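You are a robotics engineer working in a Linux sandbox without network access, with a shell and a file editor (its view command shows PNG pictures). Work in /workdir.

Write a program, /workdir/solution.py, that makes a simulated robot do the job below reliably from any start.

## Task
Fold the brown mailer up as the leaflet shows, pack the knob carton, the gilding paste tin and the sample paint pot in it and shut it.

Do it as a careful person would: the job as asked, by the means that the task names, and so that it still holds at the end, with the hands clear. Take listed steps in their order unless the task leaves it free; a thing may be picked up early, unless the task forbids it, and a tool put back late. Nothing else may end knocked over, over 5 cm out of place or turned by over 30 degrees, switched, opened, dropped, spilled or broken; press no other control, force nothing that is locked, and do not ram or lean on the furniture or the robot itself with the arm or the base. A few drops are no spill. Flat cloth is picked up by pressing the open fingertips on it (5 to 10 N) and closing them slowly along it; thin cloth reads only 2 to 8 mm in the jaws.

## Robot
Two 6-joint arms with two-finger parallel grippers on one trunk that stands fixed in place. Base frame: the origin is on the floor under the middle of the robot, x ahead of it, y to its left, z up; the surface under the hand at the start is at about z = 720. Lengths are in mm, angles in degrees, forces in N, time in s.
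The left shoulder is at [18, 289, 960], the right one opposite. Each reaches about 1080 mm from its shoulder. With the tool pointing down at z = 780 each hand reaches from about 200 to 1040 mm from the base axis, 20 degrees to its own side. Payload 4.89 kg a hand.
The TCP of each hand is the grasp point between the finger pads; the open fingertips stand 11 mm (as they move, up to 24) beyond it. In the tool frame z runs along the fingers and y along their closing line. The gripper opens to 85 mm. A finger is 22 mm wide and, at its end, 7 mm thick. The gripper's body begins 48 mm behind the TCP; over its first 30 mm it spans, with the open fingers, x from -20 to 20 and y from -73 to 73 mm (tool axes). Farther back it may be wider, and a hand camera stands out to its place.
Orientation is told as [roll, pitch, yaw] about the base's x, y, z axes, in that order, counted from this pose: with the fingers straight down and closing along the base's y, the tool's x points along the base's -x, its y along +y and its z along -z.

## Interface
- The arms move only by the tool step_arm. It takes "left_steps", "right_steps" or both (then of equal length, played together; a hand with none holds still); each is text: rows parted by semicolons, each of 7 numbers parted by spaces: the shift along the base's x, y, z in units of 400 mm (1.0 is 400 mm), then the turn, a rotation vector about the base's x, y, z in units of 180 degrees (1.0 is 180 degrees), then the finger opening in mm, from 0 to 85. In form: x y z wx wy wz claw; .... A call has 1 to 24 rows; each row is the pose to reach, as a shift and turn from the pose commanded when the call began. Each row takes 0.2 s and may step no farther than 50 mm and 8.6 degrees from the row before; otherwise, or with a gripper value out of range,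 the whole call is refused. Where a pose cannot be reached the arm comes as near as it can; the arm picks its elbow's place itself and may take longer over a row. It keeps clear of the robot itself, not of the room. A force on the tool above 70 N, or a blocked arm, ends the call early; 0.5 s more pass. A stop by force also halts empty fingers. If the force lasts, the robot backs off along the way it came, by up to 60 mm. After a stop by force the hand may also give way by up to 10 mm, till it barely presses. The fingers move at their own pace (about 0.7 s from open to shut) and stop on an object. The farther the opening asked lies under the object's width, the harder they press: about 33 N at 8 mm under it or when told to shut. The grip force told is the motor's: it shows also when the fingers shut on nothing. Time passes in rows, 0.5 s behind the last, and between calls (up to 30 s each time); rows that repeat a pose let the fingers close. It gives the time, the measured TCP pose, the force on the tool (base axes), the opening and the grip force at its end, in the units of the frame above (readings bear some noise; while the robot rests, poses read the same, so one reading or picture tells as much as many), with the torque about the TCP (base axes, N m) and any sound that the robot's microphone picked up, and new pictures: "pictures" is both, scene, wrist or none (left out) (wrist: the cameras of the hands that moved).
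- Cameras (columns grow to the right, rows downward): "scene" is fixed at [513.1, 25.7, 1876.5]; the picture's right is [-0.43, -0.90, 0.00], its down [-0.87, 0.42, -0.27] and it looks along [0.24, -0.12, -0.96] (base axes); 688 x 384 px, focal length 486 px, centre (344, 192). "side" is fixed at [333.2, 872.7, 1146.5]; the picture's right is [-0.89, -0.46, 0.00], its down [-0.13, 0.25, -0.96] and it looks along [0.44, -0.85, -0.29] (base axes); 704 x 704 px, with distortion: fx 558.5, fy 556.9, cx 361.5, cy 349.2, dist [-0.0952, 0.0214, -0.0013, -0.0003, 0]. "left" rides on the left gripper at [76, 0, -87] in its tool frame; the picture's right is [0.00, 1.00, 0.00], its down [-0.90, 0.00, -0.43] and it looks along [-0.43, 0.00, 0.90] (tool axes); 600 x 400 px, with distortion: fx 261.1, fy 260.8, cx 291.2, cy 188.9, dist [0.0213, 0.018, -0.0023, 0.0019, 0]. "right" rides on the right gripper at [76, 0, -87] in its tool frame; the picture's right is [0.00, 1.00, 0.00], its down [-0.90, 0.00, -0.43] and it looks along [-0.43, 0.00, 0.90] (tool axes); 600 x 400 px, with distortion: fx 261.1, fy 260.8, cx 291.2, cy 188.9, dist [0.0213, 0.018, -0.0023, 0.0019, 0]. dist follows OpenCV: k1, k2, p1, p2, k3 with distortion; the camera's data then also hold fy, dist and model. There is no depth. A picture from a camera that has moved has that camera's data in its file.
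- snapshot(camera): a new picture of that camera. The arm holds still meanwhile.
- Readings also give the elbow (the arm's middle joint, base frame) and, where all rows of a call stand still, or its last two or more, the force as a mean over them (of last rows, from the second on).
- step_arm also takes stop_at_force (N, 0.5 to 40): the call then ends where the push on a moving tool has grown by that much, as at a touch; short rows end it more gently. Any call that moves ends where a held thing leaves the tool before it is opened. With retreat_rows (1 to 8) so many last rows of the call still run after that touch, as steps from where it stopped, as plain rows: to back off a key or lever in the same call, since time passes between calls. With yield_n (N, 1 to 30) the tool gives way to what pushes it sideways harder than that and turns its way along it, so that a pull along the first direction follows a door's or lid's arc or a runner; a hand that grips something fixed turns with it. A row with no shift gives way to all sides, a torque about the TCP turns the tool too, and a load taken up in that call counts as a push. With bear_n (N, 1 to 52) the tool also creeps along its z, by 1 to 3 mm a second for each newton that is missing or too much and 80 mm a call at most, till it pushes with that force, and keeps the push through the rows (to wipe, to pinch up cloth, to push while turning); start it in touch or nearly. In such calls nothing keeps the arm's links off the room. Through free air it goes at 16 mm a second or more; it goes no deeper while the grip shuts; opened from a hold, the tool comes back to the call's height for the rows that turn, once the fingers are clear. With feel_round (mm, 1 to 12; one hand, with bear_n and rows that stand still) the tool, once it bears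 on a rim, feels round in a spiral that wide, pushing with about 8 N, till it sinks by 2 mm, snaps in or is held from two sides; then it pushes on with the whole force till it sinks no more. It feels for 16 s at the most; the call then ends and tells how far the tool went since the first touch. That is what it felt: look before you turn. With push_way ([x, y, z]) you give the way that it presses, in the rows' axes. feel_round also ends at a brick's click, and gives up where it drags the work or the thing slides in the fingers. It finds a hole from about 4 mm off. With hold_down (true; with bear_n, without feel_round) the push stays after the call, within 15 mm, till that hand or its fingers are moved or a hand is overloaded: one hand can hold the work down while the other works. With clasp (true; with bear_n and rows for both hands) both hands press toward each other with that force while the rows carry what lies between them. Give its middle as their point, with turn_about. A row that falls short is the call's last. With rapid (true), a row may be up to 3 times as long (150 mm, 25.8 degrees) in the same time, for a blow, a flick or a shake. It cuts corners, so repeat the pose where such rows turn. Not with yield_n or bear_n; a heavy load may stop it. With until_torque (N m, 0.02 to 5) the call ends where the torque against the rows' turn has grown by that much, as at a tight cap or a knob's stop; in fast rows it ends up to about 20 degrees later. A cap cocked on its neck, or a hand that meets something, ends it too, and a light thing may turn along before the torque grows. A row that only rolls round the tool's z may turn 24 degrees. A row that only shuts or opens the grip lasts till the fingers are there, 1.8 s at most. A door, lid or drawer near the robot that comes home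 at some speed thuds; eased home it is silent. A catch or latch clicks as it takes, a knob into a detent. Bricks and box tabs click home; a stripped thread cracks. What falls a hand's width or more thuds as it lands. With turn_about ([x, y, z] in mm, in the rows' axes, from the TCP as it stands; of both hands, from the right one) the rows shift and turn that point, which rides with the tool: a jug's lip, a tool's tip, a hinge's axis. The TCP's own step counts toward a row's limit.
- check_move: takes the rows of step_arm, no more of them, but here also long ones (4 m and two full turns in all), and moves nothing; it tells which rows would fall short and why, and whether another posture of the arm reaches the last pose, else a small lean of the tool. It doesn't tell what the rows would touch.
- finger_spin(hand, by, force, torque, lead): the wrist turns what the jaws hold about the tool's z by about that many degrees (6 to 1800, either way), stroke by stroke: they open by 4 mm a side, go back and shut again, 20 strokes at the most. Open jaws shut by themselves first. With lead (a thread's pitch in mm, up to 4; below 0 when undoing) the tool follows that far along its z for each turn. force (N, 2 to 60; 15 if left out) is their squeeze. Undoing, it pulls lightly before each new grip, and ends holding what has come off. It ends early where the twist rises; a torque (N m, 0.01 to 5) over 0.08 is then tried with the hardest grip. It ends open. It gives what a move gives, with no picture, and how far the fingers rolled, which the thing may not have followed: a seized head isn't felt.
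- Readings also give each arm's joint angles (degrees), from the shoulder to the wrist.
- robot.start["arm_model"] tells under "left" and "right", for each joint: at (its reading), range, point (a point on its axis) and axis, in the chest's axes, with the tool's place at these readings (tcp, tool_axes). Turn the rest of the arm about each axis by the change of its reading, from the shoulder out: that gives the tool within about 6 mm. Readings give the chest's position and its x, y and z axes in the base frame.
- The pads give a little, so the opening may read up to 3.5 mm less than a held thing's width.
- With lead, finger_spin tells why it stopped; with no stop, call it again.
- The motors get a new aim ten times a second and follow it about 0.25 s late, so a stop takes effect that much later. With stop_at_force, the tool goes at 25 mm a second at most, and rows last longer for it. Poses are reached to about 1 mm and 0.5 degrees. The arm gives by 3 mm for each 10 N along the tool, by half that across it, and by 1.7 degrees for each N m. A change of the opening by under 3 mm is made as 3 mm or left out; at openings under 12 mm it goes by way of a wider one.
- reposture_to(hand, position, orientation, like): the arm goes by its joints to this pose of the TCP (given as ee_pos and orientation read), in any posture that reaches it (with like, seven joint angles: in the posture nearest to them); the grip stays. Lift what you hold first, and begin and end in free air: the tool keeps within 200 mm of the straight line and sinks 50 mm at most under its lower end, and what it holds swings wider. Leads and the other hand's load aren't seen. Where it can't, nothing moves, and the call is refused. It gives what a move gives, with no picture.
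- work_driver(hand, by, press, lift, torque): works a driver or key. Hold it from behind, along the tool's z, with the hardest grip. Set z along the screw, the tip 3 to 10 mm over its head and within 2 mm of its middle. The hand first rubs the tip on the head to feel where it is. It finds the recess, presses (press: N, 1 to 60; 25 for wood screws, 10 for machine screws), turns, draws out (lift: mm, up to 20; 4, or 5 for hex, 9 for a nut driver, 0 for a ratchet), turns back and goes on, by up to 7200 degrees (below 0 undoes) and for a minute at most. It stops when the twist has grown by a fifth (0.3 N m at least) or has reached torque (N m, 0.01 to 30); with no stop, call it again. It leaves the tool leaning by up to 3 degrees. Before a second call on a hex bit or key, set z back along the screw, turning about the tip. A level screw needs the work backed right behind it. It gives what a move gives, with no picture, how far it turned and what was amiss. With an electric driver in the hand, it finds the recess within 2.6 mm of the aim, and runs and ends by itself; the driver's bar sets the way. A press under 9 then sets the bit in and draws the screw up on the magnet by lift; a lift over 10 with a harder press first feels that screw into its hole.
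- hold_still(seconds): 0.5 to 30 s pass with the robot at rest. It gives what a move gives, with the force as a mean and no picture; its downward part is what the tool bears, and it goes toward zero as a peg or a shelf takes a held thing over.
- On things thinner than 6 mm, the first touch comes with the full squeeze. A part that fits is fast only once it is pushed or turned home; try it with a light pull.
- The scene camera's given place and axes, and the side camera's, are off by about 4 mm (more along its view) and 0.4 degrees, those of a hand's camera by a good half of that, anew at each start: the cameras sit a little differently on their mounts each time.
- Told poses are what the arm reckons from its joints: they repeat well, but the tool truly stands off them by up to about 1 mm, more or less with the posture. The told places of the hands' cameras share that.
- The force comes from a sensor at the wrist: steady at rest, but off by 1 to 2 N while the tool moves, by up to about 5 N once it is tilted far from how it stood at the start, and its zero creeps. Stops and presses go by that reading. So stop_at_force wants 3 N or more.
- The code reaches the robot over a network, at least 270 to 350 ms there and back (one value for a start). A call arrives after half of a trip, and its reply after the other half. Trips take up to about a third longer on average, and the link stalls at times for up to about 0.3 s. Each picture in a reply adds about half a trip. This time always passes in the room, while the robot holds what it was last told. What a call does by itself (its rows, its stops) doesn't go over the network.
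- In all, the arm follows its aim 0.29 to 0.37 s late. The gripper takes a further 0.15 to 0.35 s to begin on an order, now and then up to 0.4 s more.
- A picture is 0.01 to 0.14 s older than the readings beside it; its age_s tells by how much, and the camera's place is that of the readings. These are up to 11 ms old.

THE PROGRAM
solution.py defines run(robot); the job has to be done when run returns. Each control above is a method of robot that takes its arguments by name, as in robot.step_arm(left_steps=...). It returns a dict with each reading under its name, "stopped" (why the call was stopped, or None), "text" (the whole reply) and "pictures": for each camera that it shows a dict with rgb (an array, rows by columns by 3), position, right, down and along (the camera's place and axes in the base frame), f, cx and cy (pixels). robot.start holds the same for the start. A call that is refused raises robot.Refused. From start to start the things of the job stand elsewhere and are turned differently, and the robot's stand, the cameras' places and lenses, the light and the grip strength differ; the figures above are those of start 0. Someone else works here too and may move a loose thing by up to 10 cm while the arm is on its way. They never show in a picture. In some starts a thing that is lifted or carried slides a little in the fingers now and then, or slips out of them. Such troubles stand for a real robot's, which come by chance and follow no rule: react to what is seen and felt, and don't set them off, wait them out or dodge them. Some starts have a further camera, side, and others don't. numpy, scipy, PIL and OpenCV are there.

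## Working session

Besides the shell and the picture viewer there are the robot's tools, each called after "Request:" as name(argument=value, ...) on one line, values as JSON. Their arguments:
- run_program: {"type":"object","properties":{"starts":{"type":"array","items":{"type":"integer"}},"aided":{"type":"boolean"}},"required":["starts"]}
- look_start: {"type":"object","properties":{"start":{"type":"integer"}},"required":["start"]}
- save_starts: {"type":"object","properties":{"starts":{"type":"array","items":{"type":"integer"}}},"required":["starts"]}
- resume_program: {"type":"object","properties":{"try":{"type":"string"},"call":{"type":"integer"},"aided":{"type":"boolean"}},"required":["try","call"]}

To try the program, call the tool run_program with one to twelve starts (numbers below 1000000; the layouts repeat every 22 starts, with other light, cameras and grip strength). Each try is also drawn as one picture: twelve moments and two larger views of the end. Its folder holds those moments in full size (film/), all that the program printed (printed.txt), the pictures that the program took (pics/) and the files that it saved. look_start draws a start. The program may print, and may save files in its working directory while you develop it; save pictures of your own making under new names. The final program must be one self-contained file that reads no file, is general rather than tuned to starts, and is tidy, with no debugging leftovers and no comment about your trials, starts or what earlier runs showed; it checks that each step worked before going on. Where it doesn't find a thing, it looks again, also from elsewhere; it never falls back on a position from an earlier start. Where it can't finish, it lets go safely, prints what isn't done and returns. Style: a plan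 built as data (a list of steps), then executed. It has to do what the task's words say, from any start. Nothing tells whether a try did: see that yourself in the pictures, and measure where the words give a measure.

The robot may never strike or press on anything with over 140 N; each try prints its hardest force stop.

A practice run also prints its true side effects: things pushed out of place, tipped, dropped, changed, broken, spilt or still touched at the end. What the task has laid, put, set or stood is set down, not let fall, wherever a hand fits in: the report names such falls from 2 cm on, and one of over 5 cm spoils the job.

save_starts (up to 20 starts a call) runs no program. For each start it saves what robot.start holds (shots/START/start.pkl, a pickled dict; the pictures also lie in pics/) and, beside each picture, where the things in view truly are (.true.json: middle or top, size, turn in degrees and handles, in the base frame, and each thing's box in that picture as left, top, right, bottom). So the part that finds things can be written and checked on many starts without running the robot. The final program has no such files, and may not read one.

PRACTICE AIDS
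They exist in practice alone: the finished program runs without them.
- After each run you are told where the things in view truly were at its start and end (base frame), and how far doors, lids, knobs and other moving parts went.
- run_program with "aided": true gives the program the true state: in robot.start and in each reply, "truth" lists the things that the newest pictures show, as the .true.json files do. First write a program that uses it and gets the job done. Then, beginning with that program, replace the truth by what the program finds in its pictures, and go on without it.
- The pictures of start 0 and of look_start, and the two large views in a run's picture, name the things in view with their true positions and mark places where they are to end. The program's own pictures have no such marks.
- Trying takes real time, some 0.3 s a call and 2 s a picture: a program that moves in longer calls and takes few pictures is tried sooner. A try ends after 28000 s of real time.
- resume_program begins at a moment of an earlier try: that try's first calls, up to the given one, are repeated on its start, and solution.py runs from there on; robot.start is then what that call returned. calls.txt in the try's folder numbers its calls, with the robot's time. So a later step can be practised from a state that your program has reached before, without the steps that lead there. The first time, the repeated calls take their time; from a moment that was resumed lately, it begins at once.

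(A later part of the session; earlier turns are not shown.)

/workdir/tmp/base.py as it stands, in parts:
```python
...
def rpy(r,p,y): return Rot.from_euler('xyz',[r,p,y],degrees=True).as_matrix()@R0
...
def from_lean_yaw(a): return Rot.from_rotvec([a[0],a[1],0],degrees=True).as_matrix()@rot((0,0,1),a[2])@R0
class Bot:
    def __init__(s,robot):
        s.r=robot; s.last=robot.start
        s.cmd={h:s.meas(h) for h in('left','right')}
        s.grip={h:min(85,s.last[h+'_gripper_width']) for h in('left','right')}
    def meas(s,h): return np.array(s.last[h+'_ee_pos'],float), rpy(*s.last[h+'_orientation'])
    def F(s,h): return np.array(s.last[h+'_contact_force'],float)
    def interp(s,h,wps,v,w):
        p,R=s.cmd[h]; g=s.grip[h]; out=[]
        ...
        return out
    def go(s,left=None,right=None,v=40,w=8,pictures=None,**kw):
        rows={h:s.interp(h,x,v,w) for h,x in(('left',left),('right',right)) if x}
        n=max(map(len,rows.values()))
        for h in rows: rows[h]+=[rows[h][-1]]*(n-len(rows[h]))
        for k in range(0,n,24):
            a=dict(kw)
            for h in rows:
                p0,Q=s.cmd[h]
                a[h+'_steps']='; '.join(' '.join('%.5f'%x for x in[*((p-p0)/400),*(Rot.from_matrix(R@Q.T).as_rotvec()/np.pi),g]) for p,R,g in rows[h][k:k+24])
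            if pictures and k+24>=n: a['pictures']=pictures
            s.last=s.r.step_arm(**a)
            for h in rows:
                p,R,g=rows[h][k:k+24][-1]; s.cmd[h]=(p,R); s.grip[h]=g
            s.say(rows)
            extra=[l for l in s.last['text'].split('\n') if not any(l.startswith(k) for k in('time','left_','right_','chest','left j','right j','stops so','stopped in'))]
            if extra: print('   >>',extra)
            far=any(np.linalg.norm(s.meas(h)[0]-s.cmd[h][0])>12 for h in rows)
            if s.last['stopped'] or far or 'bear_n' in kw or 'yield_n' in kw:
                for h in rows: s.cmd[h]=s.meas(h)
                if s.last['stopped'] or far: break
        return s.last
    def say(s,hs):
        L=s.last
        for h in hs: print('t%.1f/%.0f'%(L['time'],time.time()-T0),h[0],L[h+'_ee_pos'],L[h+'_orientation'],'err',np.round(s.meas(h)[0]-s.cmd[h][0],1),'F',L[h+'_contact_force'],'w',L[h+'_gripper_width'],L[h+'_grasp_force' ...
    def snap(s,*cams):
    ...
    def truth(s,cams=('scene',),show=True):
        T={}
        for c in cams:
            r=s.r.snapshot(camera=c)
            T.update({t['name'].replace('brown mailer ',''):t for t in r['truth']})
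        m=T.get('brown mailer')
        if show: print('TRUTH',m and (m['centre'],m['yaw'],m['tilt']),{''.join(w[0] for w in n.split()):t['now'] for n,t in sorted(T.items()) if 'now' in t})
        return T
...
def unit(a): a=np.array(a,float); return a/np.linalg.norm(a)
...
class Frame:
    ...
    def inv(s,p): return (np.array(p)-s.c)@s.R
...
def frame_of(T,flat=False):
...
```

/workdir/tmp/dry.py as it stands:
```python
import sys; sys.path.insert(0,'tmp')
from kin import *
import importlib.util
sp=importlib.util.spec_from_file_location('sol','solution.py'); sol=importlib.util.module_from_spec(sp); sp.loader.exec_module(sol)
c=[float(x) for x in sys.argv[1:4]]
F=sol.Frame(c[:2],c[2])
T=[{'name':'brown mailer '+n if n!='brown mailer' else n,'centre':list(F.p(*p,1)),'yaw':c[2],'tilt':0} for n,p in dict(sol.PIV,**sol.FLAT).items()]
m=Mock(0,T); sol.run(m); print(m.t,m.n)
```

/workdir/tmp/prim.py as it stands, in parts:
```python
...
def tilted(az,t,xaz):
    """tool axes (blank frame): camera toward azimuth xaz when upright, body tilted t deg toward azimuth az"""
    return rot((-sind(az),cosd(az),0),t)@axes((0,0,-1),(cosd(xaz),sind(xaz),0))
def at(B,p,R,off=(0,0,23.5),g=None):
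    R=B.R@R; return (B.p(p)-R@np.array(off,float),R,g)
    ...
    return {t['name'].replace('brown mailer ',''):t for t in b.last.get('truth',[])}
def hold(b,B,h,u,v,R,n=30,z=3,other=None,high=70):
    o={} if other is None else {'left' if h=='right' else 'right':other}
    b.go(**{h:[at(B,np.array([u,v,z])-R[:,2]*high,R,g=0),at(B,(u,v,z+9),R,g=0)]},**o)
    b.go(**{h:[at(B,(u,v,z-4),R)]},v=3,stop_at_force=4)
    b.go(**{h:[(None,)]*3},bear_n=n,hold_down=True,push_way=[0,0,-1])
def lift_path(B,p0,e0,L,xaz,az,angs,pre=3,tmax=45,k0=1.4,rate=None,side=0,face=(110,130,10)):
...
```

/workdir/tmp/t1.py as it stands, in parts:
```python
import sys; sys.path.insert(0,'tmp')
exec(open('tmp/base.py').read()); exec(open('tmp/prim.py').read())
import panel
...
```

```bash
cd /workdir; python3 - <<'EOF'
s=open('tmp/base.py').read()
s=s.replace("def go(s,left=None,right=None,v=40,w=8,pictures=None,**kw):","def go(s,left=None,right=None,v=40,w=8,pictures=None,free=False,**kw):")
s=s.replace("""                if s.last['stopped'] or far: break
""","""                if s.last['stopped'] or far: break
        if free:
            for h in rows:
                if np.linalg.norm(s.meas(h)[0]-s.cmd[h][0])>0.9: s.cmd[h]=s.meas(h)
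""")
s=s.replace("if extra: print","if any(extra): print")
s=s.replace("'stopped in'))]","'stopped in'))]; extra=[l[:150] for l in extra]")
open('tmp/base.py','w').write(s)
EOF
cat > tmp/p4.py <<'EOF'
def run(robot):
    b=Bot(robot)
    D=rpy(0,0,0)
    B=frame_of(b.truth(),True)
    b.go(left=[((480,300,900),D,0)])
    for n,v,d in ((4,10,-60),(15,10,60),(30,10,-60),(15,3,60),(15,25,-60)):
        c=B.c
        b.go(right=[((c[0],c[1],800),D,0),((c[0],c[1],752),)],free=True)
        b.go(right=[((c[0],c[1],740),)],v=3,stop_at_force=3)
        p=b.cmd['right'][0]-[0,0,n/2.4]
        b.go(right=[(p,)],v=4)
        b.go(right=[(p+[0,d,0],)],v=v)
        b.go(right=[(p+[0,d,60],),(p+[-100,-100,100],)],free=True)
        B=frame_of(b.truth(show=False),True); print('   ==== n',n,'v',v,'moved',B.c-c)
EOF
cat tmp/base.py tmp/prim.py tmp/p4.py > solution.py; cat runs/012_start0/calls.txt
```

```text
1 3.7 s step_arm
2 5.5 s step_arm
3 9.8 s step_arm
4 12.4 s step_arm
5 12.7 s snapshot
6 15.6 s step_arm
7 17.5 s step_arm
8 21.4 s step_arm
9 22.9 s step_arm
10 24.8 s step_arm
11 25.2 s snapshot
```

Request:
resume_program(try="012_start0", call=11, aided=true)

```text
start 0: the program ran to its end; ended at 84 s after 32 calls; force stops 0; side effects: none; picture: runs/013_start0/film.png
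truly, at the start (base frame, mm): brown mailer middle [739.0, -103.0, 721.0], turned -107.0 degrees; knob carton middle [803.0, -414.0, 743.0], turned 97.0 degrees; brown mailer inside top [743.0, -104.0, 723.0], turned -107.0 degrees; gilding paste tin middle [719.0, -425.0, 739.0], turned 97.0 degrees; sample paint pot middle [635.0, -436.0, 745.0], turned 97.0 degrees; brown mailer left front ear middle [693.0, 32.0, 721.0], turned to -0.0 degrees (shut 90.0, open 0.0); brown mailer left wall top middle [785.0, 45.0, 721.0], turned to 0.0 degrees (shut 90.0, open 0.0); brown mailer left inner wall middle [795.0, 75.0, 721.0], turned to 0.0 degrees (shut 90.0, open 0.0); brown mailer left outer wall middle [776.0, 14.0, 721.0], turned to -0.0 degrees (shut 90.0, open 0.0); brown mailer front wall middle [658.0, -78.0, 721.0], turned to 0.0 degrees (shut 90.0, open 0.0); brown mailer right inner wall middle [683.0, -281.0, 721.0], turned to 0.0 degrees (shut 90.0, open 0.0); brown mailer left back ear middle [854.0, -19.0, 721.0], turned to 0.0 degrees (shut 90.0, open 0.0); order board middle [719.0, -425.0, 724.0], turned 97.0 degrees; brown mailer right wall top middle [692.0, -251.0, 721.0], turned to 0.0 degrees (shut 90.0, open 0.0); brown mailer right front ear middle [624.0, -187.0, 721.0], turned to -0.0 degrees (shut 90.0, open 0.0); brown mailer right outer wall middle [702.0, -220.0, 721.0], turned to -0.0 degrees (shut 90.0, open 0.0)
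truly, at the end (base frame, mm): brown mailer middle [586.0, -46.0, 722.0], turned -101.0 degrees; knob carton middle [803.0, -414.0, 743.0], turned 97.0 degrees; brown mailer inside top [590.0, -47.0, 723.0], turned -101.0 degrees; gilding paste tin middle [719.0, -425.0, 739.0], turned 97.0 degrees; sample paint pot middle [635.0, -436.0, 745.0], turned 97.0 degrees; brown mailer right front ear middle [481.0, -143.0, 722.0], turned to 0.1 degrees (shut 90.0, open 0.0); brown mailer front wall middle [502.0, -30.0, 722.0], turned to 0.1 degrees (shut 90.0, open 0.0); brown mailer right outer wall middle [562.0, -167.0, 722.0], turned to 0.0 degrees (shut 90.0, open 0.0); brown mailer right wall top middle [556.0, -198.0, 722.0], turned to 0.0 degrees (shut 90.0, open 0.0); brown mailer right inner wall middle [550.0, -230.0, 722.0], turned to 0.0 degrees (shut 90.0, open 0.0); brown mailer right back ear middle [646.0, -175.0, 722.0], turned to 0.1 degrees (shut 90.0, open 0.0); brown mailer left front ear middle [525.0, 82.0, 722.0], turned to 0.1 degrees (shut 90.0, open 0.0); brown mailer back wall middle [670.0, -63.0, 722.0], turned to 0.0 degrees (shut 90.0, open 0.0); brown mailer left outer wall middle [609.0, 74.0, 722.0], turned to 0.0 degrees (shut 90.0, open 0.0); brown mailer left wall top middle [616.0, 105.0, 722.0], turned to 0.0 degrees (shut 90.0, open 0.0); brown mailer left inner wall middle [622.0, 137.0, 722.0], turned to 0.0 degrees (shut 90.0, open 0.0)
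truly, parts that move: brown mailer left front ear turns from 90 (shut) to 0 (open) degrees: -0 at the start, -0 to 0.1 on the way, 0.1 at the end; brown mailer left wall top turns from 90 (shut) to 0 (open) degrees: 0 at the start, 0 to 0 on the way, 0 at the end; brown mailer left inner wall turns from 90 (shut) to 0 (open) degrees: 0 at the start, 0 to 0 on the way, 0 at the end; brown mailer left outer wall turns from 90 (shut) to 0 (open) degrees: -0 at the start, -0 to 0.2 on the way, 0 at the end; brown mailer front wall turns from 90 (shut) to 0 (open) degrees: 0 at the start, 0 to 0.1 on the way, 0.1 at the end; brown mailer right inner wall turns from 90 (shut) to 0 (open) degrees: 0 at the start, 0 to 0 on the way, 0 at the end; brown mailer left back ear turns from 90 (shut) to 0 (open) degrees: 0 at the start, 0 to 0.1 on the way, 0.1 at the end; brown mailer right wall top turns from 90 (shut) to 0 (open) degrees: 0 at the start, 0 to 0 on the way, 0 at the end
ce on the tool changed by as muc 
t43.9/106 r [576.4, -43.7, 746.2] [0.0, -0.1, 0.1] err [0.  0.  6.1] F [-3.9, -1.9, 14.1] w 0.0 23.0  
t46.3/115 r [577.5, 14.6, 746.2] [-0.1, -0.4, -0.4] err [ 1.1 -1.7  6.1] F [-0.9, -6.4, 13.4] w 0.0 22.9  
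t48.9/119 r [476.2, -144.2, 839.7] [0.3, -0.4, -0.4] err [-0.2 -0.5 -0.4] F [-0.8, 0.1, -0.4] w 0.0 26.6  
frame [ 5.791e+02 -4.000e-01] -102.68
   ==== n 15 v 10 moved [ 2.51448693 43.97246239  0.        ]
t51.9/124 r [579.2, -0.6, 752.1] [0.1, -0.2, -0.4] err [ 0.1 -0.2  0.1] F [-0.6, 0.2, -0.1] w 0.0 26.7  
t53.5/127 r [579.4, -0.4, 746.4] [0.1, -0.3, -0.4] err [ 0.3 -0.   6.4] F [-1.1, 0.4, 1.2] w 0.0 22.8 stopped in row 4 (right hand): the force on the tool changed by as muc 
t55.5/132 r [579.5, -0.4, 746.0] [0.1, -0.3, -0.4] err [ 0.1  0.  12.1] F [-8.0, -4.0, 27.7] w 0.0 23.1  
t58.0/141 r [582.4, -50.5, 745.9] [2.0, -0.8, -0.3] err [ 3.   9.9 12. ] F [-3.9, 23.8, 48.9] w 0.0 23.2  
t60.1/145 r [476.2, -111.2, 810.0] [0.2, -0.4, -0.4] err [ -3.2 -10.8 -23.9] F [-0.9, 0.9, -0.5] w 0.0 27.0  
frame [580.7 -46.4] -101.87
   ==== n 30 v 10 moved [  1.61308186 -46.00151733   0.        ]
t62.9/149 r [580.5, -46.1, 752.0] [0.0, 0.4, 0.0] err [-0.2  0.3  0. ] F [-0.7, 0.2, 0.3] w 0.0 26.4  
t64.5/152 r [580.8, -45.6, 746.4] [0.0, 0.3, 0.0] err [0.1 0.8 6.4] F [-1.0, 0.2, 1.2] w 0.0 23.1 stopped in row 4 (right hand): the force on the tool changed by as muc 
t66.0/156 r [580.8, -45.6, 746.2] [0.0, 0.3, 0.0] err [0.  0.  6.1] F [-4.8, -1.6, 14.0] w 0.0 23.0  
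t71.1/177 r [581.9, 12.2, 746.1] [-0.2, 0.1, -0.1] err [ 1.1 -2.2  6. ] F [-1.4, -6.3, 13.0] w 0.0 23.4  
t73.6/182 r [480.5, -145.9, 839.8] [0.2, 0.2, 0.0] err [-0.3 -0.3 -0.4] F [-0.1, 0.5, 0.2] w 0.0 26.3  
frame [584.7  -1.4] -102.76
   ==== n 15 v 3 moved [ 4.0000124  45.00381396  0.        ]
t76.6/187 r [584.6, -1.1, 752.5] [-0.1, -0.1, 0.0] err [-0.1  0.3  0.5] F [-0.9, 0.4, 0.0] w 0.0 26.6  
t78.3/189 r [584.4, -1.6, 746.4] [-0.1, -0.1, 0.0] err [-0.3 -0.2  6.4] F [-1.3, 0.1, 0.7] w 0.0 23.8 stopped in row 4 (right hand): the force on the tool changed by as muc 
t79.8/193 r [584.4, -1.6, 746.1] [-0.1, -0.1, 0.0] err [0. 0. 6.] F [-5.3, -2.0, 13.6] w 0.0 23.4  
t81.5/199 r [585.1, -59.3, 746.3] [0.4, -0.3, -0.1] err [0.7 2.3 6.1] F [-1.0, 6.2, 11.5] w 0.0 22.4  
t83.6/202 r [484.1, -101.8, 840.4] [0.0, -0.3, 0.0] err [-0.3 -0.2  0.2] F [-0.3, 0.3, -0.2] w 0.0 26.1  
frame [585.8 -46.4] -101.13
   ==== n 15 v 25 moved [  1.01725941 -45.07090318   0.        ]
```

```bash
cd /workdir; python3 - <<'EOF'
s=open('tmp/base.py').read()
s=s.replace("""        L=s.last
        for h in hs: print(""","""        L=s.last
        for h in hs: log(""")
s=s.replace("class Bot:","""def log(*a):
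    with open('log.txt','a') as f: print(*a,file=f)
class Bot:""")
s=s.replace("(L['stopped'] or '')[:70]","(L['stopped'] or '')[:60]")
open('tmp/base.py','w').write(s)
EOF
cat > tmp/p4.py <<'EOF'
def run(robot):
    b=Bot(robot)
    D=rpy(0,0,0)
    B=frame_of(b.truth(),True)
    hold(b,B,'left',-60,0,tilted(180,15,-90),n=40)
    for name,R,g,off in (('flat',tilted(0,0,-90),0,(0,0,23.5)),('side edge',tilted(-90,25,-90),0,(11,0,23.5)),('back edge',tilted(0,20,-90),0,(0,-7,23.5)),('pad edge',tilted(180,12,-90)@np.eye(3),60,(0,30,17)),('pad edge2',tilted(0,20,-90),60,(0,30,17))):
        if name.startswith('pad'):
            s=1 if (R@[0,1,0])[2]<0 else -1; off=(0,33*s,17)
        b.go(right=[at(B,(150,10,40),R,off,g)]*3+[at(B,(150,10,12),R,off,g)],free=True)
        F0=b.F('right')
        b.go(right=[at(B,(150,10,-4),R,off)],v=3,stop_at_force=3)
        p=b.cmd['right'][0]-[0,0,3.5]
        b.go(right=[(p,)],v=4)
        out=[]
        for d in (8,16,8,0):
            b.go(right=[(p+B.R@[0,-d,0],)],v=2); F=(b.F('right')-F0)@B.R; out.append('%.1f/%.1f'%(F[1],F[2]))
        print(name,out,np.round(B.inv(p),1))
        b.go(right=[(p+[0,0,30],)],free=True)
    b.truth()
EOF
cat tmp/base.py tmp/prim.py tmp/p4.py > solution.py; python3 tmp/dry.py 576 -13 -103 | grep '!!!'; rm -f log.txt
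```

```text
!!! call 2 {'left low': 717}
!!! call 3 {'left low': 717}
!!! call 5 {'right low': 715}
!!! call 6 {'right low': 711}
!!! call 7 {'right low': 711}
!!! call 8 {'right low': 711}
!!! call 9 {'right low': 711}
!!! call 10 {'right low': 711}
!!! call 13 {'right low': 716}
!!! call 14 {'right low': 713}
!!! call 15 {'right low': 713}
!!! call 16 {'right low': 713}
!!! call 17 {'right low': 713}
!!! call 18 {'right low': 713}
!!! call 21 {'right low': 716}
!!! call 22 {'right low': 712}
!!! call 23 {'right low': 712}
!!! call 24 {'right low': 712}
!!! call 25 {'right low': 712}
!!! call 26 {'right low': 712}
!!! call 29 {'right low': 713}
!!! call 30 {'right low': 710}
!!! call 31 {'right low': 710}
!!! call 32 {'right low': 710}
!!! call 33 {'right low': 710}
!!! call 34 {'right low': 710}
!!! call 37 {'right low': 713}
!!! call 38 {'right low': 710}
!!! call 39 {'right low': 710}
!!! call 40 {'right low': 710}
!!! call 41 {'right low': 710}
!!! call 42 {'right low': 710}
```

Request:
resume_program(try="012_start0", call=11, aided=true)

```text
start 0: the program ran to its end; ended at 108 s after 45 calls; force stops 0; side effects: order box is still touched; picture: runs/014_start0/film.png
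truly, at the start (base frame, mm): brown mailer middle [739.0, -103.0, 721.0], turned -107.0 degrees; knob carton middle [803.0, -414.0, 743.0], turned 97.0 degrees; brown mailer inside top [743.0, -104.0, 723.0], turned -107.0 degrees; gilding paste tin middle [719.0, -425.0, 739.0], turned 97.0 degrees; sample paint pot middle [635.0, -436.0, 745.0], turned 97.0 degrees; brown mailer left front ear middle [693.0, 32.0, 721.0], turned to -0.0 degrees (shut 90.0, open 0.0); brown mailer left wall top middle [785.0, 45.0, 721.0], turned to 0.0 degrees (shut 90.0, open 0.0); brown mailer left inner wall middle [795.0, 75.0, 721.0], turned to 0.0 degrees (shut 90.0, open 0.0); brown mailer left outer wall middle [776.0, 14.0, 721.0], turned to -0.0 degrees (shut 90.0, open 0.0); brown mailer front wall middle [658.0, -78.0, 721.0], turned to 0.0 degrees (shut 90.0, open 0.0); brown mailer right inner wall middle [683.0, -281.0, 721.0], turned to 0.0 degrees (shut 90.0, open 0.0); brown mailer left back ear middle [854.0, -19.0, 721.0], turned to 0.0 degrees (shut 90.0, open 0.0); order board middle [719.0, -425.0, 724.0], turned 97.0 degrees; brown mailer right wall top middle [692.0, -251.0, 721.0], turned to 0.0 degrees (shut 90.0, open 0.0); brown mailer right front ear middle [624.0, -187.0, 721.0], turned to -0.0 degrees (shut 90.0, open 0.0); brown mailer right outer wall middle [702.0, -220.0, 721.0], turned to -0.0 degrees (shut 90.0, open 0.0)
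truly, at the end (base frame, mm): brown mailer middle [577.0, -13.0, 721.0], turned -104.0 degrees; knob carton middle [803.0, -414.0, 743.0], turned 97.0 degrees; brown mailer inside top [581.0, -14.0, 723.0], turned -104.0 degrees; gilding paste tin middle [719.0, -425.0, 739.0], turned 97.0 degrees; sample paint pot middle [635.0, -436.0, 745.0], turned 97.0 degrees; brown mailer right outer wall middle [549.0, -132.0, 721.0], turned to -0.0 degrees (shut 90.0, open 0.0); brown mailer left outer wall middle [606.0, 106.0, 722.0], turned to 0.0 degrees (shut 90.0, open 0.0); brown mailer right wall top middle [541.0, -164.0, 722.0], turned to 0.2 degrees (shut 90.0, open 0.0); brown mailer right inner wall middle [534.0, -195.0, 722.0], turned to 0.0 degrees (shut 90.0, open 0.0); brown mailer left wall top middle [614.0, 137.0, 722.0], turned to 0.0 degrees (shut 90.0, open 0.0); brown mailer right back ear middle [632.0, -145.0, 722.0], turned to 0.0 degrees (shut 90.0, open 0.0); brown mailer left back ear middle [686.0, 78.0, 722.0], turned to 0.0 degrees (shut 90.0, open 0.0); brown mailer left front ear middle [523.0, 118.0, 722.0], turned to 0.0 degrees (shut 90.0, open 0.0); brown mailer right front ear middle [469.0, -105.0, 722.0], turned to 0.0 degrees (shut 90.0, open 0.0); brown mailer back wall middle [661.0, -34.0, 721.0], turned to 0.0 degrees (shut 90.0, open 0.0); brown mailer front wall middle [495.0, 7.0, 721.0], turned to 0.0 degrees (shut 90.0, open 0.0)
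truly, parts that move: brown mailer left front ear turns from 90 (shut) to 0 (open) degrees: -0 at the start, -0 to -0 on the way, 0 at the end; brown mailer left wall top turns from 90 (shut) to 0 (open) degrees: 0 at the start, 0 to 0 on the way, 0 at the end; brown mailer left inner wall turns from 90 (shut) to 0 (open) degrees: 0 at the start, 0 to 0 on the way, 0 at the end; brown mailer left outer wall turns from 90 (shut) to 0 (open) degrees: -0 at the start, -0 to -0 on the way, 0 at the end; brown mailer front wall turns from 90 (shut) to 0 (open) degrees: 0 at the start, 0 to 0 on the way, 0 at the end; brown mailer right inner wall turns from 90 (shut) to 0 (open) degrees: 0 at the start, 0 to 0 on the way, 0 at the end; brown mailer left back ear turns from 90 (shut) to 0 (open) degrees: 0 at the start, 0 to 0.1 on the way, 0 at the end; brown mailer right wall top turns from 90 (shut) to 0 (open) degrees: 0 at the start, 0 to 0.2 on the way, 0.2 at the end
TRUTH ([576.0, -13.0, 722.0], -103.0, 0) {'fw': 0.0, 'lfe': 0.0, 'liw': 0.0, 'low': 0.0, 'lwt': 0.0, 'rbe': 0.0, 'rfe': 0.0, 'riw': 0.0, 'rlw': 0.0, 'row': 0.0, 'rwt': 0.0}
frame [576.4 -13. ] -103.24
flat ['3.4/5.8', '4.0/5.2', '-4.6/7.8', '-5.5/8.5'] [150.2  10.3  23.2]
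side edge ['3.9/6.5', '3.6/6.7', '-5.2/7.8', '-4.4/7.0'] [150.1  10.1  25.5]
back edge ['4.1/6.0', '4.7/5.5', '-4.4/6.7', '-4.8/7.2'] [151.7  10.3  23. ]
pad edge ['4.1/3.5', '3.5/3.0', '-2.5/3.1', '-1.1/3.3'] [178.5  10.1  24.8]
pad edge2 ['2.5/2.6', '1.8/1.7', '-2.2/1.7', '-1.9/2.6'] [124.4   9.4  28.9]
TRUTH ([577.0, -13.0, 721.0], -104.0, 0) {'bw': 0.0, 'fw': 0.0, 'lbe': 0.0, 'lfe': 0.0, 'low': 0.0, 'lwt': 0.0, 'rbe': 0.0, 'rfe': 0.0, 'riw': 0.0, 'row': -0.0, 'rwt': 0.2}
```

```bash
cd /workdir; cat > tmp/p4.py <<'EOF'
def run(robot):
    b=Bot(robot)
    D=rpy(0,0,0)
    B=frame_of(b.truth(),True)
    hold(b,B,'left',-30,35,tilted(150,20,-90),n=45)
    for name,R,g,off in (('side',tilted(-90,0,-90),0,(-11,0,23.5)),('pad',tilted(-90,3,0),85,(0,42.5,11))):
        if name=='pad' and (R@off)[1]>0: off=(0,-42.5,11)
        b.go(right=[at(B,(50,-122,60),R,off,g)]*2+[at(B,(50,-122,8),R,off,g)],free=True)
        F0=b.F('right')
        b.go(right=[at(B,(50,-122,-4),R,off)],v=3,stop_at_force=3)
        p=b.cmd['right'][0]+[0,0,0.5]; print('touch',B.inv(p+B.R@R@off))
        b.go(right=[(p,)],v=4)
        b.go(right=[(p+B.R@[0,12,0],)],v=2,stop_at_force=3)
        p=b.cmd['right'][0]; print('edge',B.inv(p+B.R@R@off))
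        for pre in (2,4):
            out=[]
            for d in (0,6,12,6,0):
                b.go(right=[(p+B.R@[d,pre,0],)],v=2); F=(b.F('right')-F0)@B.R; out.append('%.1f/%.1f/%.1f'%tuple(F))
            print(name,out,b.last['right_gripper_width'])
        b.go(right=[(p+B.R@[0,-8,0],),(p+B.R@[0,-8,30],)],free=True)
    b.truth()
EOF
cat tmp/base.py tmp/prim.py tmp/p4.py > solution.py; python3 tmp/dry.py 576 -13 -103 | grep '!!!' | grep -v low; rm -f log.txt
```

```text
(no output)
```

Request:
resume_program(try="012_start0", call=11, aided=true)

```text
start 0: the program ran to its end; ended at 87 s after 35 calls; force stops 0; side effects: order box is still touched; picture: runs/015_start0/film.png
truly, at the start (base frame, mm): brown mailer middle [739.0, -103.0, 721.0], turned -107.0 degrees; knob carton middle [803.0, -414.0, 743.0], turned 97.0 degrees; brown mailer inside top [743.0, -104.0, 723.0], turned -107.0 degrees; gilding paste tin middle [719.0, -425.0, 739.0], turned 97.0 degrees; sample paint pot middle [635.0, -436.0, 745.0], turned 97.0 degrees; brown mailer left front ear middle [693.0, 32.0, 721.0], turned to -0.0 degrees (shut 90.0, open 0.0); brown mailer left wall top middle [785.0, 45.0, 721.0], turned to 0.0 degrees (shut 90.0, open 0.0); brown mailer left inner wall middle [795.0, 75.0, 721.0], turned to 0.0 degrees (shut 90.0, open 0.0); brown mailer left outer wall middle [776.0, 14.0, 721.0], turned to -0.0 degrees (shut 90.0, open 0.0); brown mailer front wall middle [658.0, -78.0, 721.0], turned to 0.0 degrees (shut 90.0, open 0.0); brown mailer right inner wall middle [683.0, -281.0, 721.0], turned to 0.0 degrees (shut 90.0, open 0.0); brown mailer left back ear middle [854.0, -19.0, 721.0], turned to 0.0 degrees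 (shut 90.0, open 0.0); order board middle [719.0, -425.0, 724.0], turned 97.0 degrees; brown mailer right wall top middle [692.0, -251.0, 721.0], turned to 0.0 degrees (shut 90.0, open 0.0); brown mailer right front ear middle [624.0, -187.0, 721.0], turned to -0.0 degrees (shut 90.0, open 0.0); brown mailer right outer wall middle [702.0, -220.0, 721.0], turned to -0.0 degrees (shut 90.0, open 0.0)
truly, at the end (base frame, mm): brown mailer middle [580.0, -15.0, 721.0], turned -102.0 degrees; knob carton middle [803.0, -414.0, 743.0], turned 97.0 degrees; brown mailer inside top [584.0, -15.0, 723.0], turned -102.0 degrees; gilding paste tin middle [719.0, -425.0, 739.0], turned 97.0 degrees; sample paint pot middle [635.0, -436.0, 745.0], turned 97.0 degrees; brown mailer front wall middle [496.0, 4.0, 722.0], turned to 0.1 degrees (shut 90.0, open 0.0); brown mailer back wall middle [663.0, -33.0, 721.0], turned to 0.0 degrees (shut 90.0, open 0.0); brown mailer right front ear middle [473.0, -109.0, 722.0], turned to 0.0 degrees (shut 90.0, open 0.0); brown mailer left back ear middle [686.0, 80.0, 722.0], turned to 0.0 degrees (shut 90.0, open 0.0); brown mailer left outer wall middle [606.0, 105.0, 722.0], turned to 0.0 degrees (shut 90.0, open 0.0); brown mailer right outer wall middle [554.0, -134.0, 722.0], turned to 0.0 degrees (shut 90.0, open 0.0); brown mailer left wall top middle [613.0, 137.0, 722.0], turned to 0.0 degrees (shut 90.0, open 0.0); brown mailer lid middle [745.0, -50.0, 722.0], turned to -0.0 degrees (shut 90.0, open 0.0); brown mailer right wall top middle [547.0, -166.0, 722.0], turned to 0.0 degrees (shut 90.0, open 0.0); brown mailer left lid wing middle [768.0, 50.0, 722.0], turned to 0.1 degrees (shut 90.0, open 0.0); brown mailer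 left front ear middle [522.0, 116.0, 722.0], turned to 0.0 degrees (shut 90.0, open 0.0)
truly, parts that move: brown mailer left front ear turns from 90 (shut) to 0 (open) degrees: -0 at the start, -0 to -0 on the way, 0 at the end; brown mailer left wall top turns from 90 (shut) to 0 (open) degrees: 0 at the start, 0 to 0 on the way, 0 at the end; brown mailer left inner wall turns from 90 (shut) to 0 (open) degrees: 0 at the start, 0 to 0 on the way, 0 at the end; brown mailer left outer wall turns from 90 (shut) to 0 (open) degrees: -0 at the start, -0 to -0 on the way, 0 at the end; brown mailer front wall turns from 90 (shut) to 0 (open) degrees: 0 at the start, 0 to 0.1 on the way, 0.1 at the end; brown mailer right inner wall turns from 90 (shut) to 0 (open) degrees: 0 at the start, 0 to 0 on the way, 0 at the end; brown mailer left back ear turns from 90 (shut) to 0 (open) degrees: 0 at the start, 0 to 0.1 on the way, 0 at the end; brown mailer right wall top turns from 90 (shut) to 0 (open) degrees: 0 at the start, 0 to 0 on the way, 0 at the end
TRUTH ([576.0, -13.0, 722.0], -103.0, 0) {'fw': 0.0, 'lfe': 0.0, 'liw': 0.0, 'low': 0.0, 'lwt': 0.0, 'rbe': 0.0, 'rfe': 0.0, 'riw': 0.0, 'rlw': 0.0, 'row': 0.0, 'rwt': 0.0}
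frame [576.4 -13. ] -103.24
touch [  50.39327034 -121.58218904    0.7       ]
edge [  50.03854127 -113.96089208    0.8       ]
side ['0.1/-3.3/0.8', '-1.2/-1.1/-0.7', '-1.8/-1.5/-0.1', '0.6/-2.1/0.0', '1.4/-0.4/-0.1'] 0.0
side ['1.8/-5.7/0.3', '-1.1/-4.0/-0.1', '-1.6/-1.9/-0.3', '1.3/-1.4/-0.2', '1.6/-1.3/-0.1'] 0.0
touch [  50.19478191 -122.51357244    0.29079698]
edge [  49.97177821 -114.14217654    0.29079698]
pad ['0.8/-2.0/-0.3', '1.1/-0.9/0.0', '-0.0/-1.6/-0.8', '0.3/-1.8/-0.4', '1.2/-0.8/0.0'] 85.2
pad ['0.4/-1.7/-0.2', '0.0/-0.9/-0.5', '-0.4/-0.8/-0.8', '0.1/-0.9/-0.7', '-0.0/-0.7/0.2'] 85.2
TRUTH ([580.0, -15.0, 721.0], -102.0, 0) {'bw': 0.0, 'fw': 0.1, 'lbe': 0.0, 'lfe': 0.0, 'llw': 0.1, 'low': 0.0, 'lwt': 0.0, 'l': -0.0, 'rfe': 0.0, 'row': 0.0, 'rwt': 0.0}
```

```bash
cd /workdir; cut -c1-150 runs/015_start0/log.txt | head -24; sed -n 1,12p runs/008_start0/printed.txt | cut -c1-150
```

```text
t28.9/7 l [623.7, 14.1, 753.8] [-17.4, 9.7, -14.7] err [ 0.9  0.1 -0.3] F [0.8, -1.5, -0.1] w 0.0 23.3  
t30.8/10 l [624.1, 14.2, 747.5] [-17.5, 9.6, -14.7] err [1.3 0.2 6.4] F [0.7, -1.4, 1.9] w 0.0 23.8 stopped in row 5 (left hand): the force on the too
t32.5/15 l [623.8, 14.7, 746.2] [-17.9, 9.3, -14.8] err [-0.3  0.5 -1.3] F [-10.7, 2.4, 38.0] w 0.0 23.1  
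t36.3/24 r [435.6, -30.8, 751.5] [0.0, -0.2, -13.1] err [0.1 0.4 0. ] F [-0.8, 0.3, -0.3] w 0.0 26.6  
t38.2/29 r [435.8, -31.7, 743.7] [0.0, -0.2, -13.1] err [ 0.3 -0.5  4.2] F [-0.3, 2.2, 1.9] w 0.0 26.5 stopped in row 4 (right hand): the force on the
t39.5/32 r [435.4, -30.9, 744.3] [0.0, -0.2, -13.1] err [-0.4  0.8  0.1] F [-0.5, 0.9, 0.0] w 0.0 26.8  
t41.7/37 r [443.3, -33.1, 744.3] [0.0, -0.2, -13.1] err [-4.2  1.3  0.1] F [-2.0, 0.7, -0.4] w 0.0 27.0 stopped in row 6 (right hand): the force on th
t43.0/41 r [443.7, -33.0, 743.9] [0.0, -0.1, -13.1] err [-1.5  0.6 -0.4] F [-4.0, 0.9, 0.5] w 0.0 23.3  
t44.7/46 r [442.8, -38.8, 744.3] [0.0, -0.1, -13.1] err [-1.1  0.6  0. ] F [-1.6, 1.7, -1.0] w 0.0 26.3  
t46.4/51 r [441.8, -44.4, 743.8] [0.0, -0.1, -13.1] err [-0.7  0.8 -0.5] F [-1.8, 2.4, -0.4] w 0.0 23.0  
t48.1/56 r [442.9, -39.7, 744.1] [-0.1, -0.1, -13.1] err [-1.  -0.3 -0.2] F [-3.0, 0.2, -0.3] w 0.0 26.5  
t49.8/62 r [444.5, -33.5, 743.8] [0.0, -0.2, -13.1] err [-0.7  0.1 -0.5] F [-1.5, -1.0, -0.4] w 0.0 26.7  
t51.1/65 r [444.8, -33.7, 743.9] [-0.1, 0.1, -13.1] err [-2.4  0.3 -0.4] F [-6.8, -0.1, 0.0] w 0.0 23.7  
t52.8/71 r [445.0, -38.9, 744.0] [0.1, 0.0, -13.1] err [-0.8  1.  -0.3] F [-4.4, 2.3, -0.4] w 0.0 26.9  
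t54.5/77 r [443.7, -45.4, 743.6] [0.0, -0.1, -13.1] err [-0.7  0.3 -0.7] F [-2.3, 2.3, -0.6] w 0.0 26.7  
t56.1/82 r [444.9, -39.6, 744.3] [-0.1, -0.2, -13.1] err [-0.9  0.3  0. ] F [-2.5, -0.6, -0.5] w 0.0 26.4  
t57.8/87 r [446.1, -34.2, 743.6] [-0.1, -0.2, -13.1] err [-1.1 -0.2 -0.7] F [-2.4, -1.0, -0.4] w 0.0 26.9  
t59.3/90 r [435.2, -31.0, 773.8] [0.0, -0.3, -13.1] err [-0.3  0.3 -0.5] F [-0.8, 0.2, -1.0] w 0.0 27.2  
t63.3/101 r [486.2, -43.4, 740.6] [-3.1, 0.1, 76.8] err [-0.7 -0.1 -0.6] F [0.5, -0.1, -0.1] w 85.2 0.1  
t65.2/107 r [486.4, -43.4, 733.0] [-3.0, 0.1, 76.8] err [-0.5 -0.1  3.8] F [-0.8, 0.0, -0.1] w 85.2 0.1 stopped in row 4 (right hand): the force on th
t66.5/110 r [487.2, -43.6, 733.3] [-3.1, 0.1, 76.8] err [ 0.8 -0.2 -0.2] F [-0.9, 0.3, -0.4] w 85.2 0.0  
t68.7/115 r [494.6, -45.1, 733.5] [-3.1, 0.1, 76.8] err [-3.5  1.   0. ] F [-0.7, 0.1, -0.4] w 85.2 0.0 stopped in row 6 (right hand): the force on th
t70.0/119 r [495.7, -45.3, 733.4] [-3.1, 0.1, 76.8] err [-0.8  0.3 -0.1] F [-1.6, -0.4, -0.4] w 85.2 0.1  
t71.6/123 r [494.8, -51.3, 733.4] [-3.1, 0.1, 76.8] err [-0.4  0.1 -0.1] F [-0.6, -1.0, -0.1] w 85.2 0.2  
TRUTH ([590.0, -16.0, 722.0], -104.0, 0) {'bw': -0.0, 'fw': 0.1, 'lfe': 0.0, 'liw': 0.0, 'rbe': 0.0, 'rfe': 0.0, 'riw': 0.0, 'rlw': 0.0, 'row': 0.1, '
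frame [590.  -15.6] -104.15
t29.3 l [626.9, -37.5, 753.0] [-14.3, -8.0, -102.3] err [ 0.3 -0.7  0.4] F [1.1, -0.9, 0.2] w 0.0 19.6  
t29.3 r [458.0, -8.1, 749.1] [0.1, -0.1, -14.1] err [ 0.1 -0.1  0.6] F [-0.8, 0.1, 1.1] w 0.0 24.7  
t31.0 l [626.9, -37.2, 747.5] [-14.2, -8.0, -102.2] err [ 0.3 -0.4  6.9] F [1.0, -0.7, 2.1] w 0.0 19.8 stopped in row 4 (left hand): the force on the 
t32.7 l [626.9, -37.4, 746.4] [-13.8, -7.6, -102.2] err [ 0.  -0.2 -1.1] F [1.3, 3.2, 28.1] w 0.0 22.7  
t34.4 r [457.2, -7.9, 743.7] [0.1, -0.1, -14.1] err [-0.7  0.1  4.2] F [-0.9, 0.1, 0.1] w 0.0 24.6 stopped in row 3 (right hand): the force on the too
t36.1 r [462.3, -9.0, 744.1] [0.1, 0.0, -14.1] err [-0.4  0.3  0. ] F [-1.7, 0.8, -0.3] w 0.0 23.0  
t36.1 l [626.9, -37.5, 746.4] [-13.8, -7.6, -102.2] err [ 0.  -0.1  0. ] F [0.8, 3.3, 30.6] w 0.0 23.0  
t37.4 r [462.4, -9.1, 744.2] [0.2, 0.2, -14.1] err [-1.3  0.4  0.1] F [-4.5, 2.7, -0.1] w 0.0 22.9  
t37.4 l [626.9, -37.5, 746.4] [-13.8, -7.6, -102.2] err [ 0.  -0.1  0. ] F [0.9, 3.2, 30.4] w 0.0 22.7  
t38.8 r [462.5, -9.1, 744.1] [0.1, 0.3, -14.1] err [-2.2  0.7  0. ] F [-8.3, 1.5, 0.4] w 0.0 23.2  
```

```bash
cd /workdir; python3 - <<'EOF'
s=open('tmp/prim.py').read()
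s=s.replace("other=None,high=70):","other=None,high=70,bias=(0,0)):")
s=s.replace("""    b.go(**{h:[(None,)]*3},bear_n=n,hold_down=True,push_way=[0,0,-1])""","""    d=unit(B.p(u,v,0)[:2]-[60,420 if h=='left' else -420])
    w=unit(np.r_[-0.3*d,-1]+B.R@[*bias,0])
    b.go(**{h:[(None,)]*3},bear_n=n,hold_down=True,push_way=[float(x) for x in w])""")
open('tmp/prim.py','w').write(s)
s=open('tmp/p4.py').read()
s=s.replace("n=45)","n=36,bias=(0,-0.1))").replace("b.last['right_gripper_width'])","b.last['right_gripper_width'],b.F('left')@B.R)").replace("(50,-122","(30,-122").replace("for pre in (2,4)","for pre in (3,)")
open('tmp/p4.py','w').write(s)
EOF
cat tmp/base.py tmp/prim.py tmp/p4.py > solution.py
```

```text
(no output)
```

Request:
resume_program(try="012_start0", call=11, aided=true)

```text
start 0: the program ran to its end; ended at 70 s after 25 calls; force stops 0; side effects: order box is still touched; picture: runs/016_start0/film.png
truly, at the start (base frame, mm): brown mailer middle [739.0, -103.0, 721.0], turned -107.0 degrees; knob carton middle [803.0, -414.0, 743.0], turned 97.0 degrees; brown mailer inside top [743.0, -104.0, 723.0], turned -107.0 degrees; gilding paste tin middle [719.0, -425.0, 739.0], turned 97.0 degrees; sample paint pot middle [635.0, -436.0, 745.0], turned 97.0 degrees; brown mailer left front ear middle [693.0, 32.0, 721.0], turned to -0.0 degrees (shut 90.0, open 0.0); brown mailer left wall top middle [785.0, 45.0, 721.0], turned to 0.0 degrees (shut 90.0, open 0.0); brown mailer left inner wall middle [795.0, 75.0, 721.0], turned to 0.0 degrees (shut 90.0, open 0.0); brown mailer left outer wall middle [776.0, 14.0, 721.0], turned to -0.0 degrees (shut 90.0, open 0.0); brown mailer front wall middle [658.0, -78.0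, 721.0], turned to 0.0 degrees (shut 90.0, open 0.0); brown mailer right inner wall middle [683.0, -281.0, 721.0], turned to 0.0 degrees (shut 90.0, open 0.0); brown mailer left back ear middle [854.0, -19.0, 721.0], turned to 0.0 degrees (shut 90.0, open 0.0); order board middle [719.0, -425.0, 724.0], turned 97.0 degrees; brown mailer right wall top middle [692.0, -251.0, 721.0], turned to 0.0 degrees (shut 90.0, open 0.0); brown mailer right front ear middle [624.0, -187.0, 721.0], turned to -0.0 degrees (shut 90.0, open 0.0); brown mailer right outer wall middle [702.0, -220.0, 721.0], turned to -0.0 degrees (shut 90.0, open 0.0)
truly, at the end (base frame, mm): brown mailer middle [577.0, -13.0, 721.0], turned -103.0 degrees; knob carton middle [803.0, -414.0, 743.0], turned 97.0 degrees; brown mailer inside top [580.0, -14.0, 723.0], turned -103.0 degrees; gilding paste tin middle [719.0, -425.0, 739.0], turned 97.0 degrees; sample paint pot middle [635.0, -436.0, 745.0], turned 97.0 degrees; brown mailer front wall middle [493.0, 6.0, 722.0], turned to -0.0 degrees (shut 90.0, open 0.0); brown mailer back wall middle [660.0, -32.0, 722.0], turned to 0.0 degrees (shut 90.0, open 0.0); brown mailer left back ear middle [684.0, 80.0, 722.0], turned to 0.0 degrees (shut 90.0, open 0.0); brown mailer right front ear middle [469.0, -106.0, 722.0], turned to 0.0 degrees (shut 90.0, open 0.0); brown mailer left outer wall middle [604.0, 107.0, 722.0], turned to 0.0 degrees (shut 90.0, open 0.0); brown mailer left wall top middle [611.0, 138.0, 722.0], turned to 0.0 degrees (shut 90.0, open 0.0); brown mailer right outer wall middle [549.0, -132.0, 722.0], turned to 0.0 degrees (shut 90.0, open 0.0); brown mailer lid middle [742.0, -51.0, 722.0], turned to -0.0 degrees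 (shut 90.0, open 0.0); brown mailer left front ear middle [520.0, 118.0, 722.0], turned to 0.0 degrees (shut 90.0, open 0.0); brown mailer left lid wing middle [766.0, 50.0, 722.0], turned to 0.1 degrees (shut 90.0, open 0.0); brown mailer right wall top middle [542.0, -164.0, 722.0], turned to 0.0 degrees (shut 90.0, open 0.0)
truly, parts that move: brown mailer left front ear turns from 90 (shut) to 0 (open) degrees: -0 at the start, -0 to -0 on the way, 0 at the end; brown mailer left wall top turns from 90 (shut) to 0 (open) degrees: 0 at the start, 0 to 0 on the way, 0 at the end; brown mailer left inner wall turns from 90 (shut) to 0 (open) degrees: 0 at the start, 0 to 0 on the way, 0 at the end; brown mailer left outer wall turns from 90 (shut) to 0 (open) degrees: -0 at the start, -0 to -0 on the way, 0 at the end; brown mailer front wall turns from 90 (shut) to 0 (open) degrees: 0 at the start, 0 to 0.1 on the way, -0 at the end; brown mailer right inner wall turns from 90 (shut) to 0 (open) degrees: 0 at the start, 0 to 0 on the way, 0 at the end; brown mailer left back ear turns from 90 (shut) to 0 (open) degrees: 0 at the start, 0 to 0.1 on the way, 0 at the end; brown mailer right wall top turns from 90 (shut) to 0 (open) degrees: 0 at the start, 0 to 0 on the way, 0 at the end
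TRUTH ([576.0, -13.0, 722.0], -103.0, 0) {'fw': 0.0, 'lfe': 0.0, 'liw': 0.0, 'low': 0.0, 'lwt': 0.0, 'rbe': 0.0, 'rfe': 0.0, 'riw': 0.0, 'rlw': 0.0, 'row': 0.0, 'rwt': 0.0}
frame [576.4 -13. ] -103.24
touch [  29.95720234 -122.4861385     0.7       ]
edge [  30.13498676 -114.94502501    0.8       ]
side ['0.8/-7.5/1.0', '-2.8/-6.4/0.4', '-2.4/-6.8/0.6', '3.3/-6.4/1.6', '3.7/-7.4/0.7'] 0.0 [ 5.33106988  4.84971071 35.4       ]
touch [  29.85612107 -121.64819666    0.39079698]
edge [  29.67891803 -113.47148589    1.49079698]
pad ['-0.7/-3.2/4.2', '-1.9/-1.2/3.6', '-2.4/-1.5/3.4', '2.5/-0.3/3.9', '2.3/-1.0/4.2'] 86.0 [ 4.73553203  3.88776753 35.7       ]
TRUTH ([577.0, -13.0, 721.0], -103.0, 0) {'bw': 0.0, 'fw': -0.0, 'lbe': 0.0, 'lfe': 0.0, 'llw': 0.1, 'low': 0.0, 'lwt': 0.0, 'l': -0.0, 'rfe': 0.0, 'row': 0.0, 'rwt': 0.0}
```

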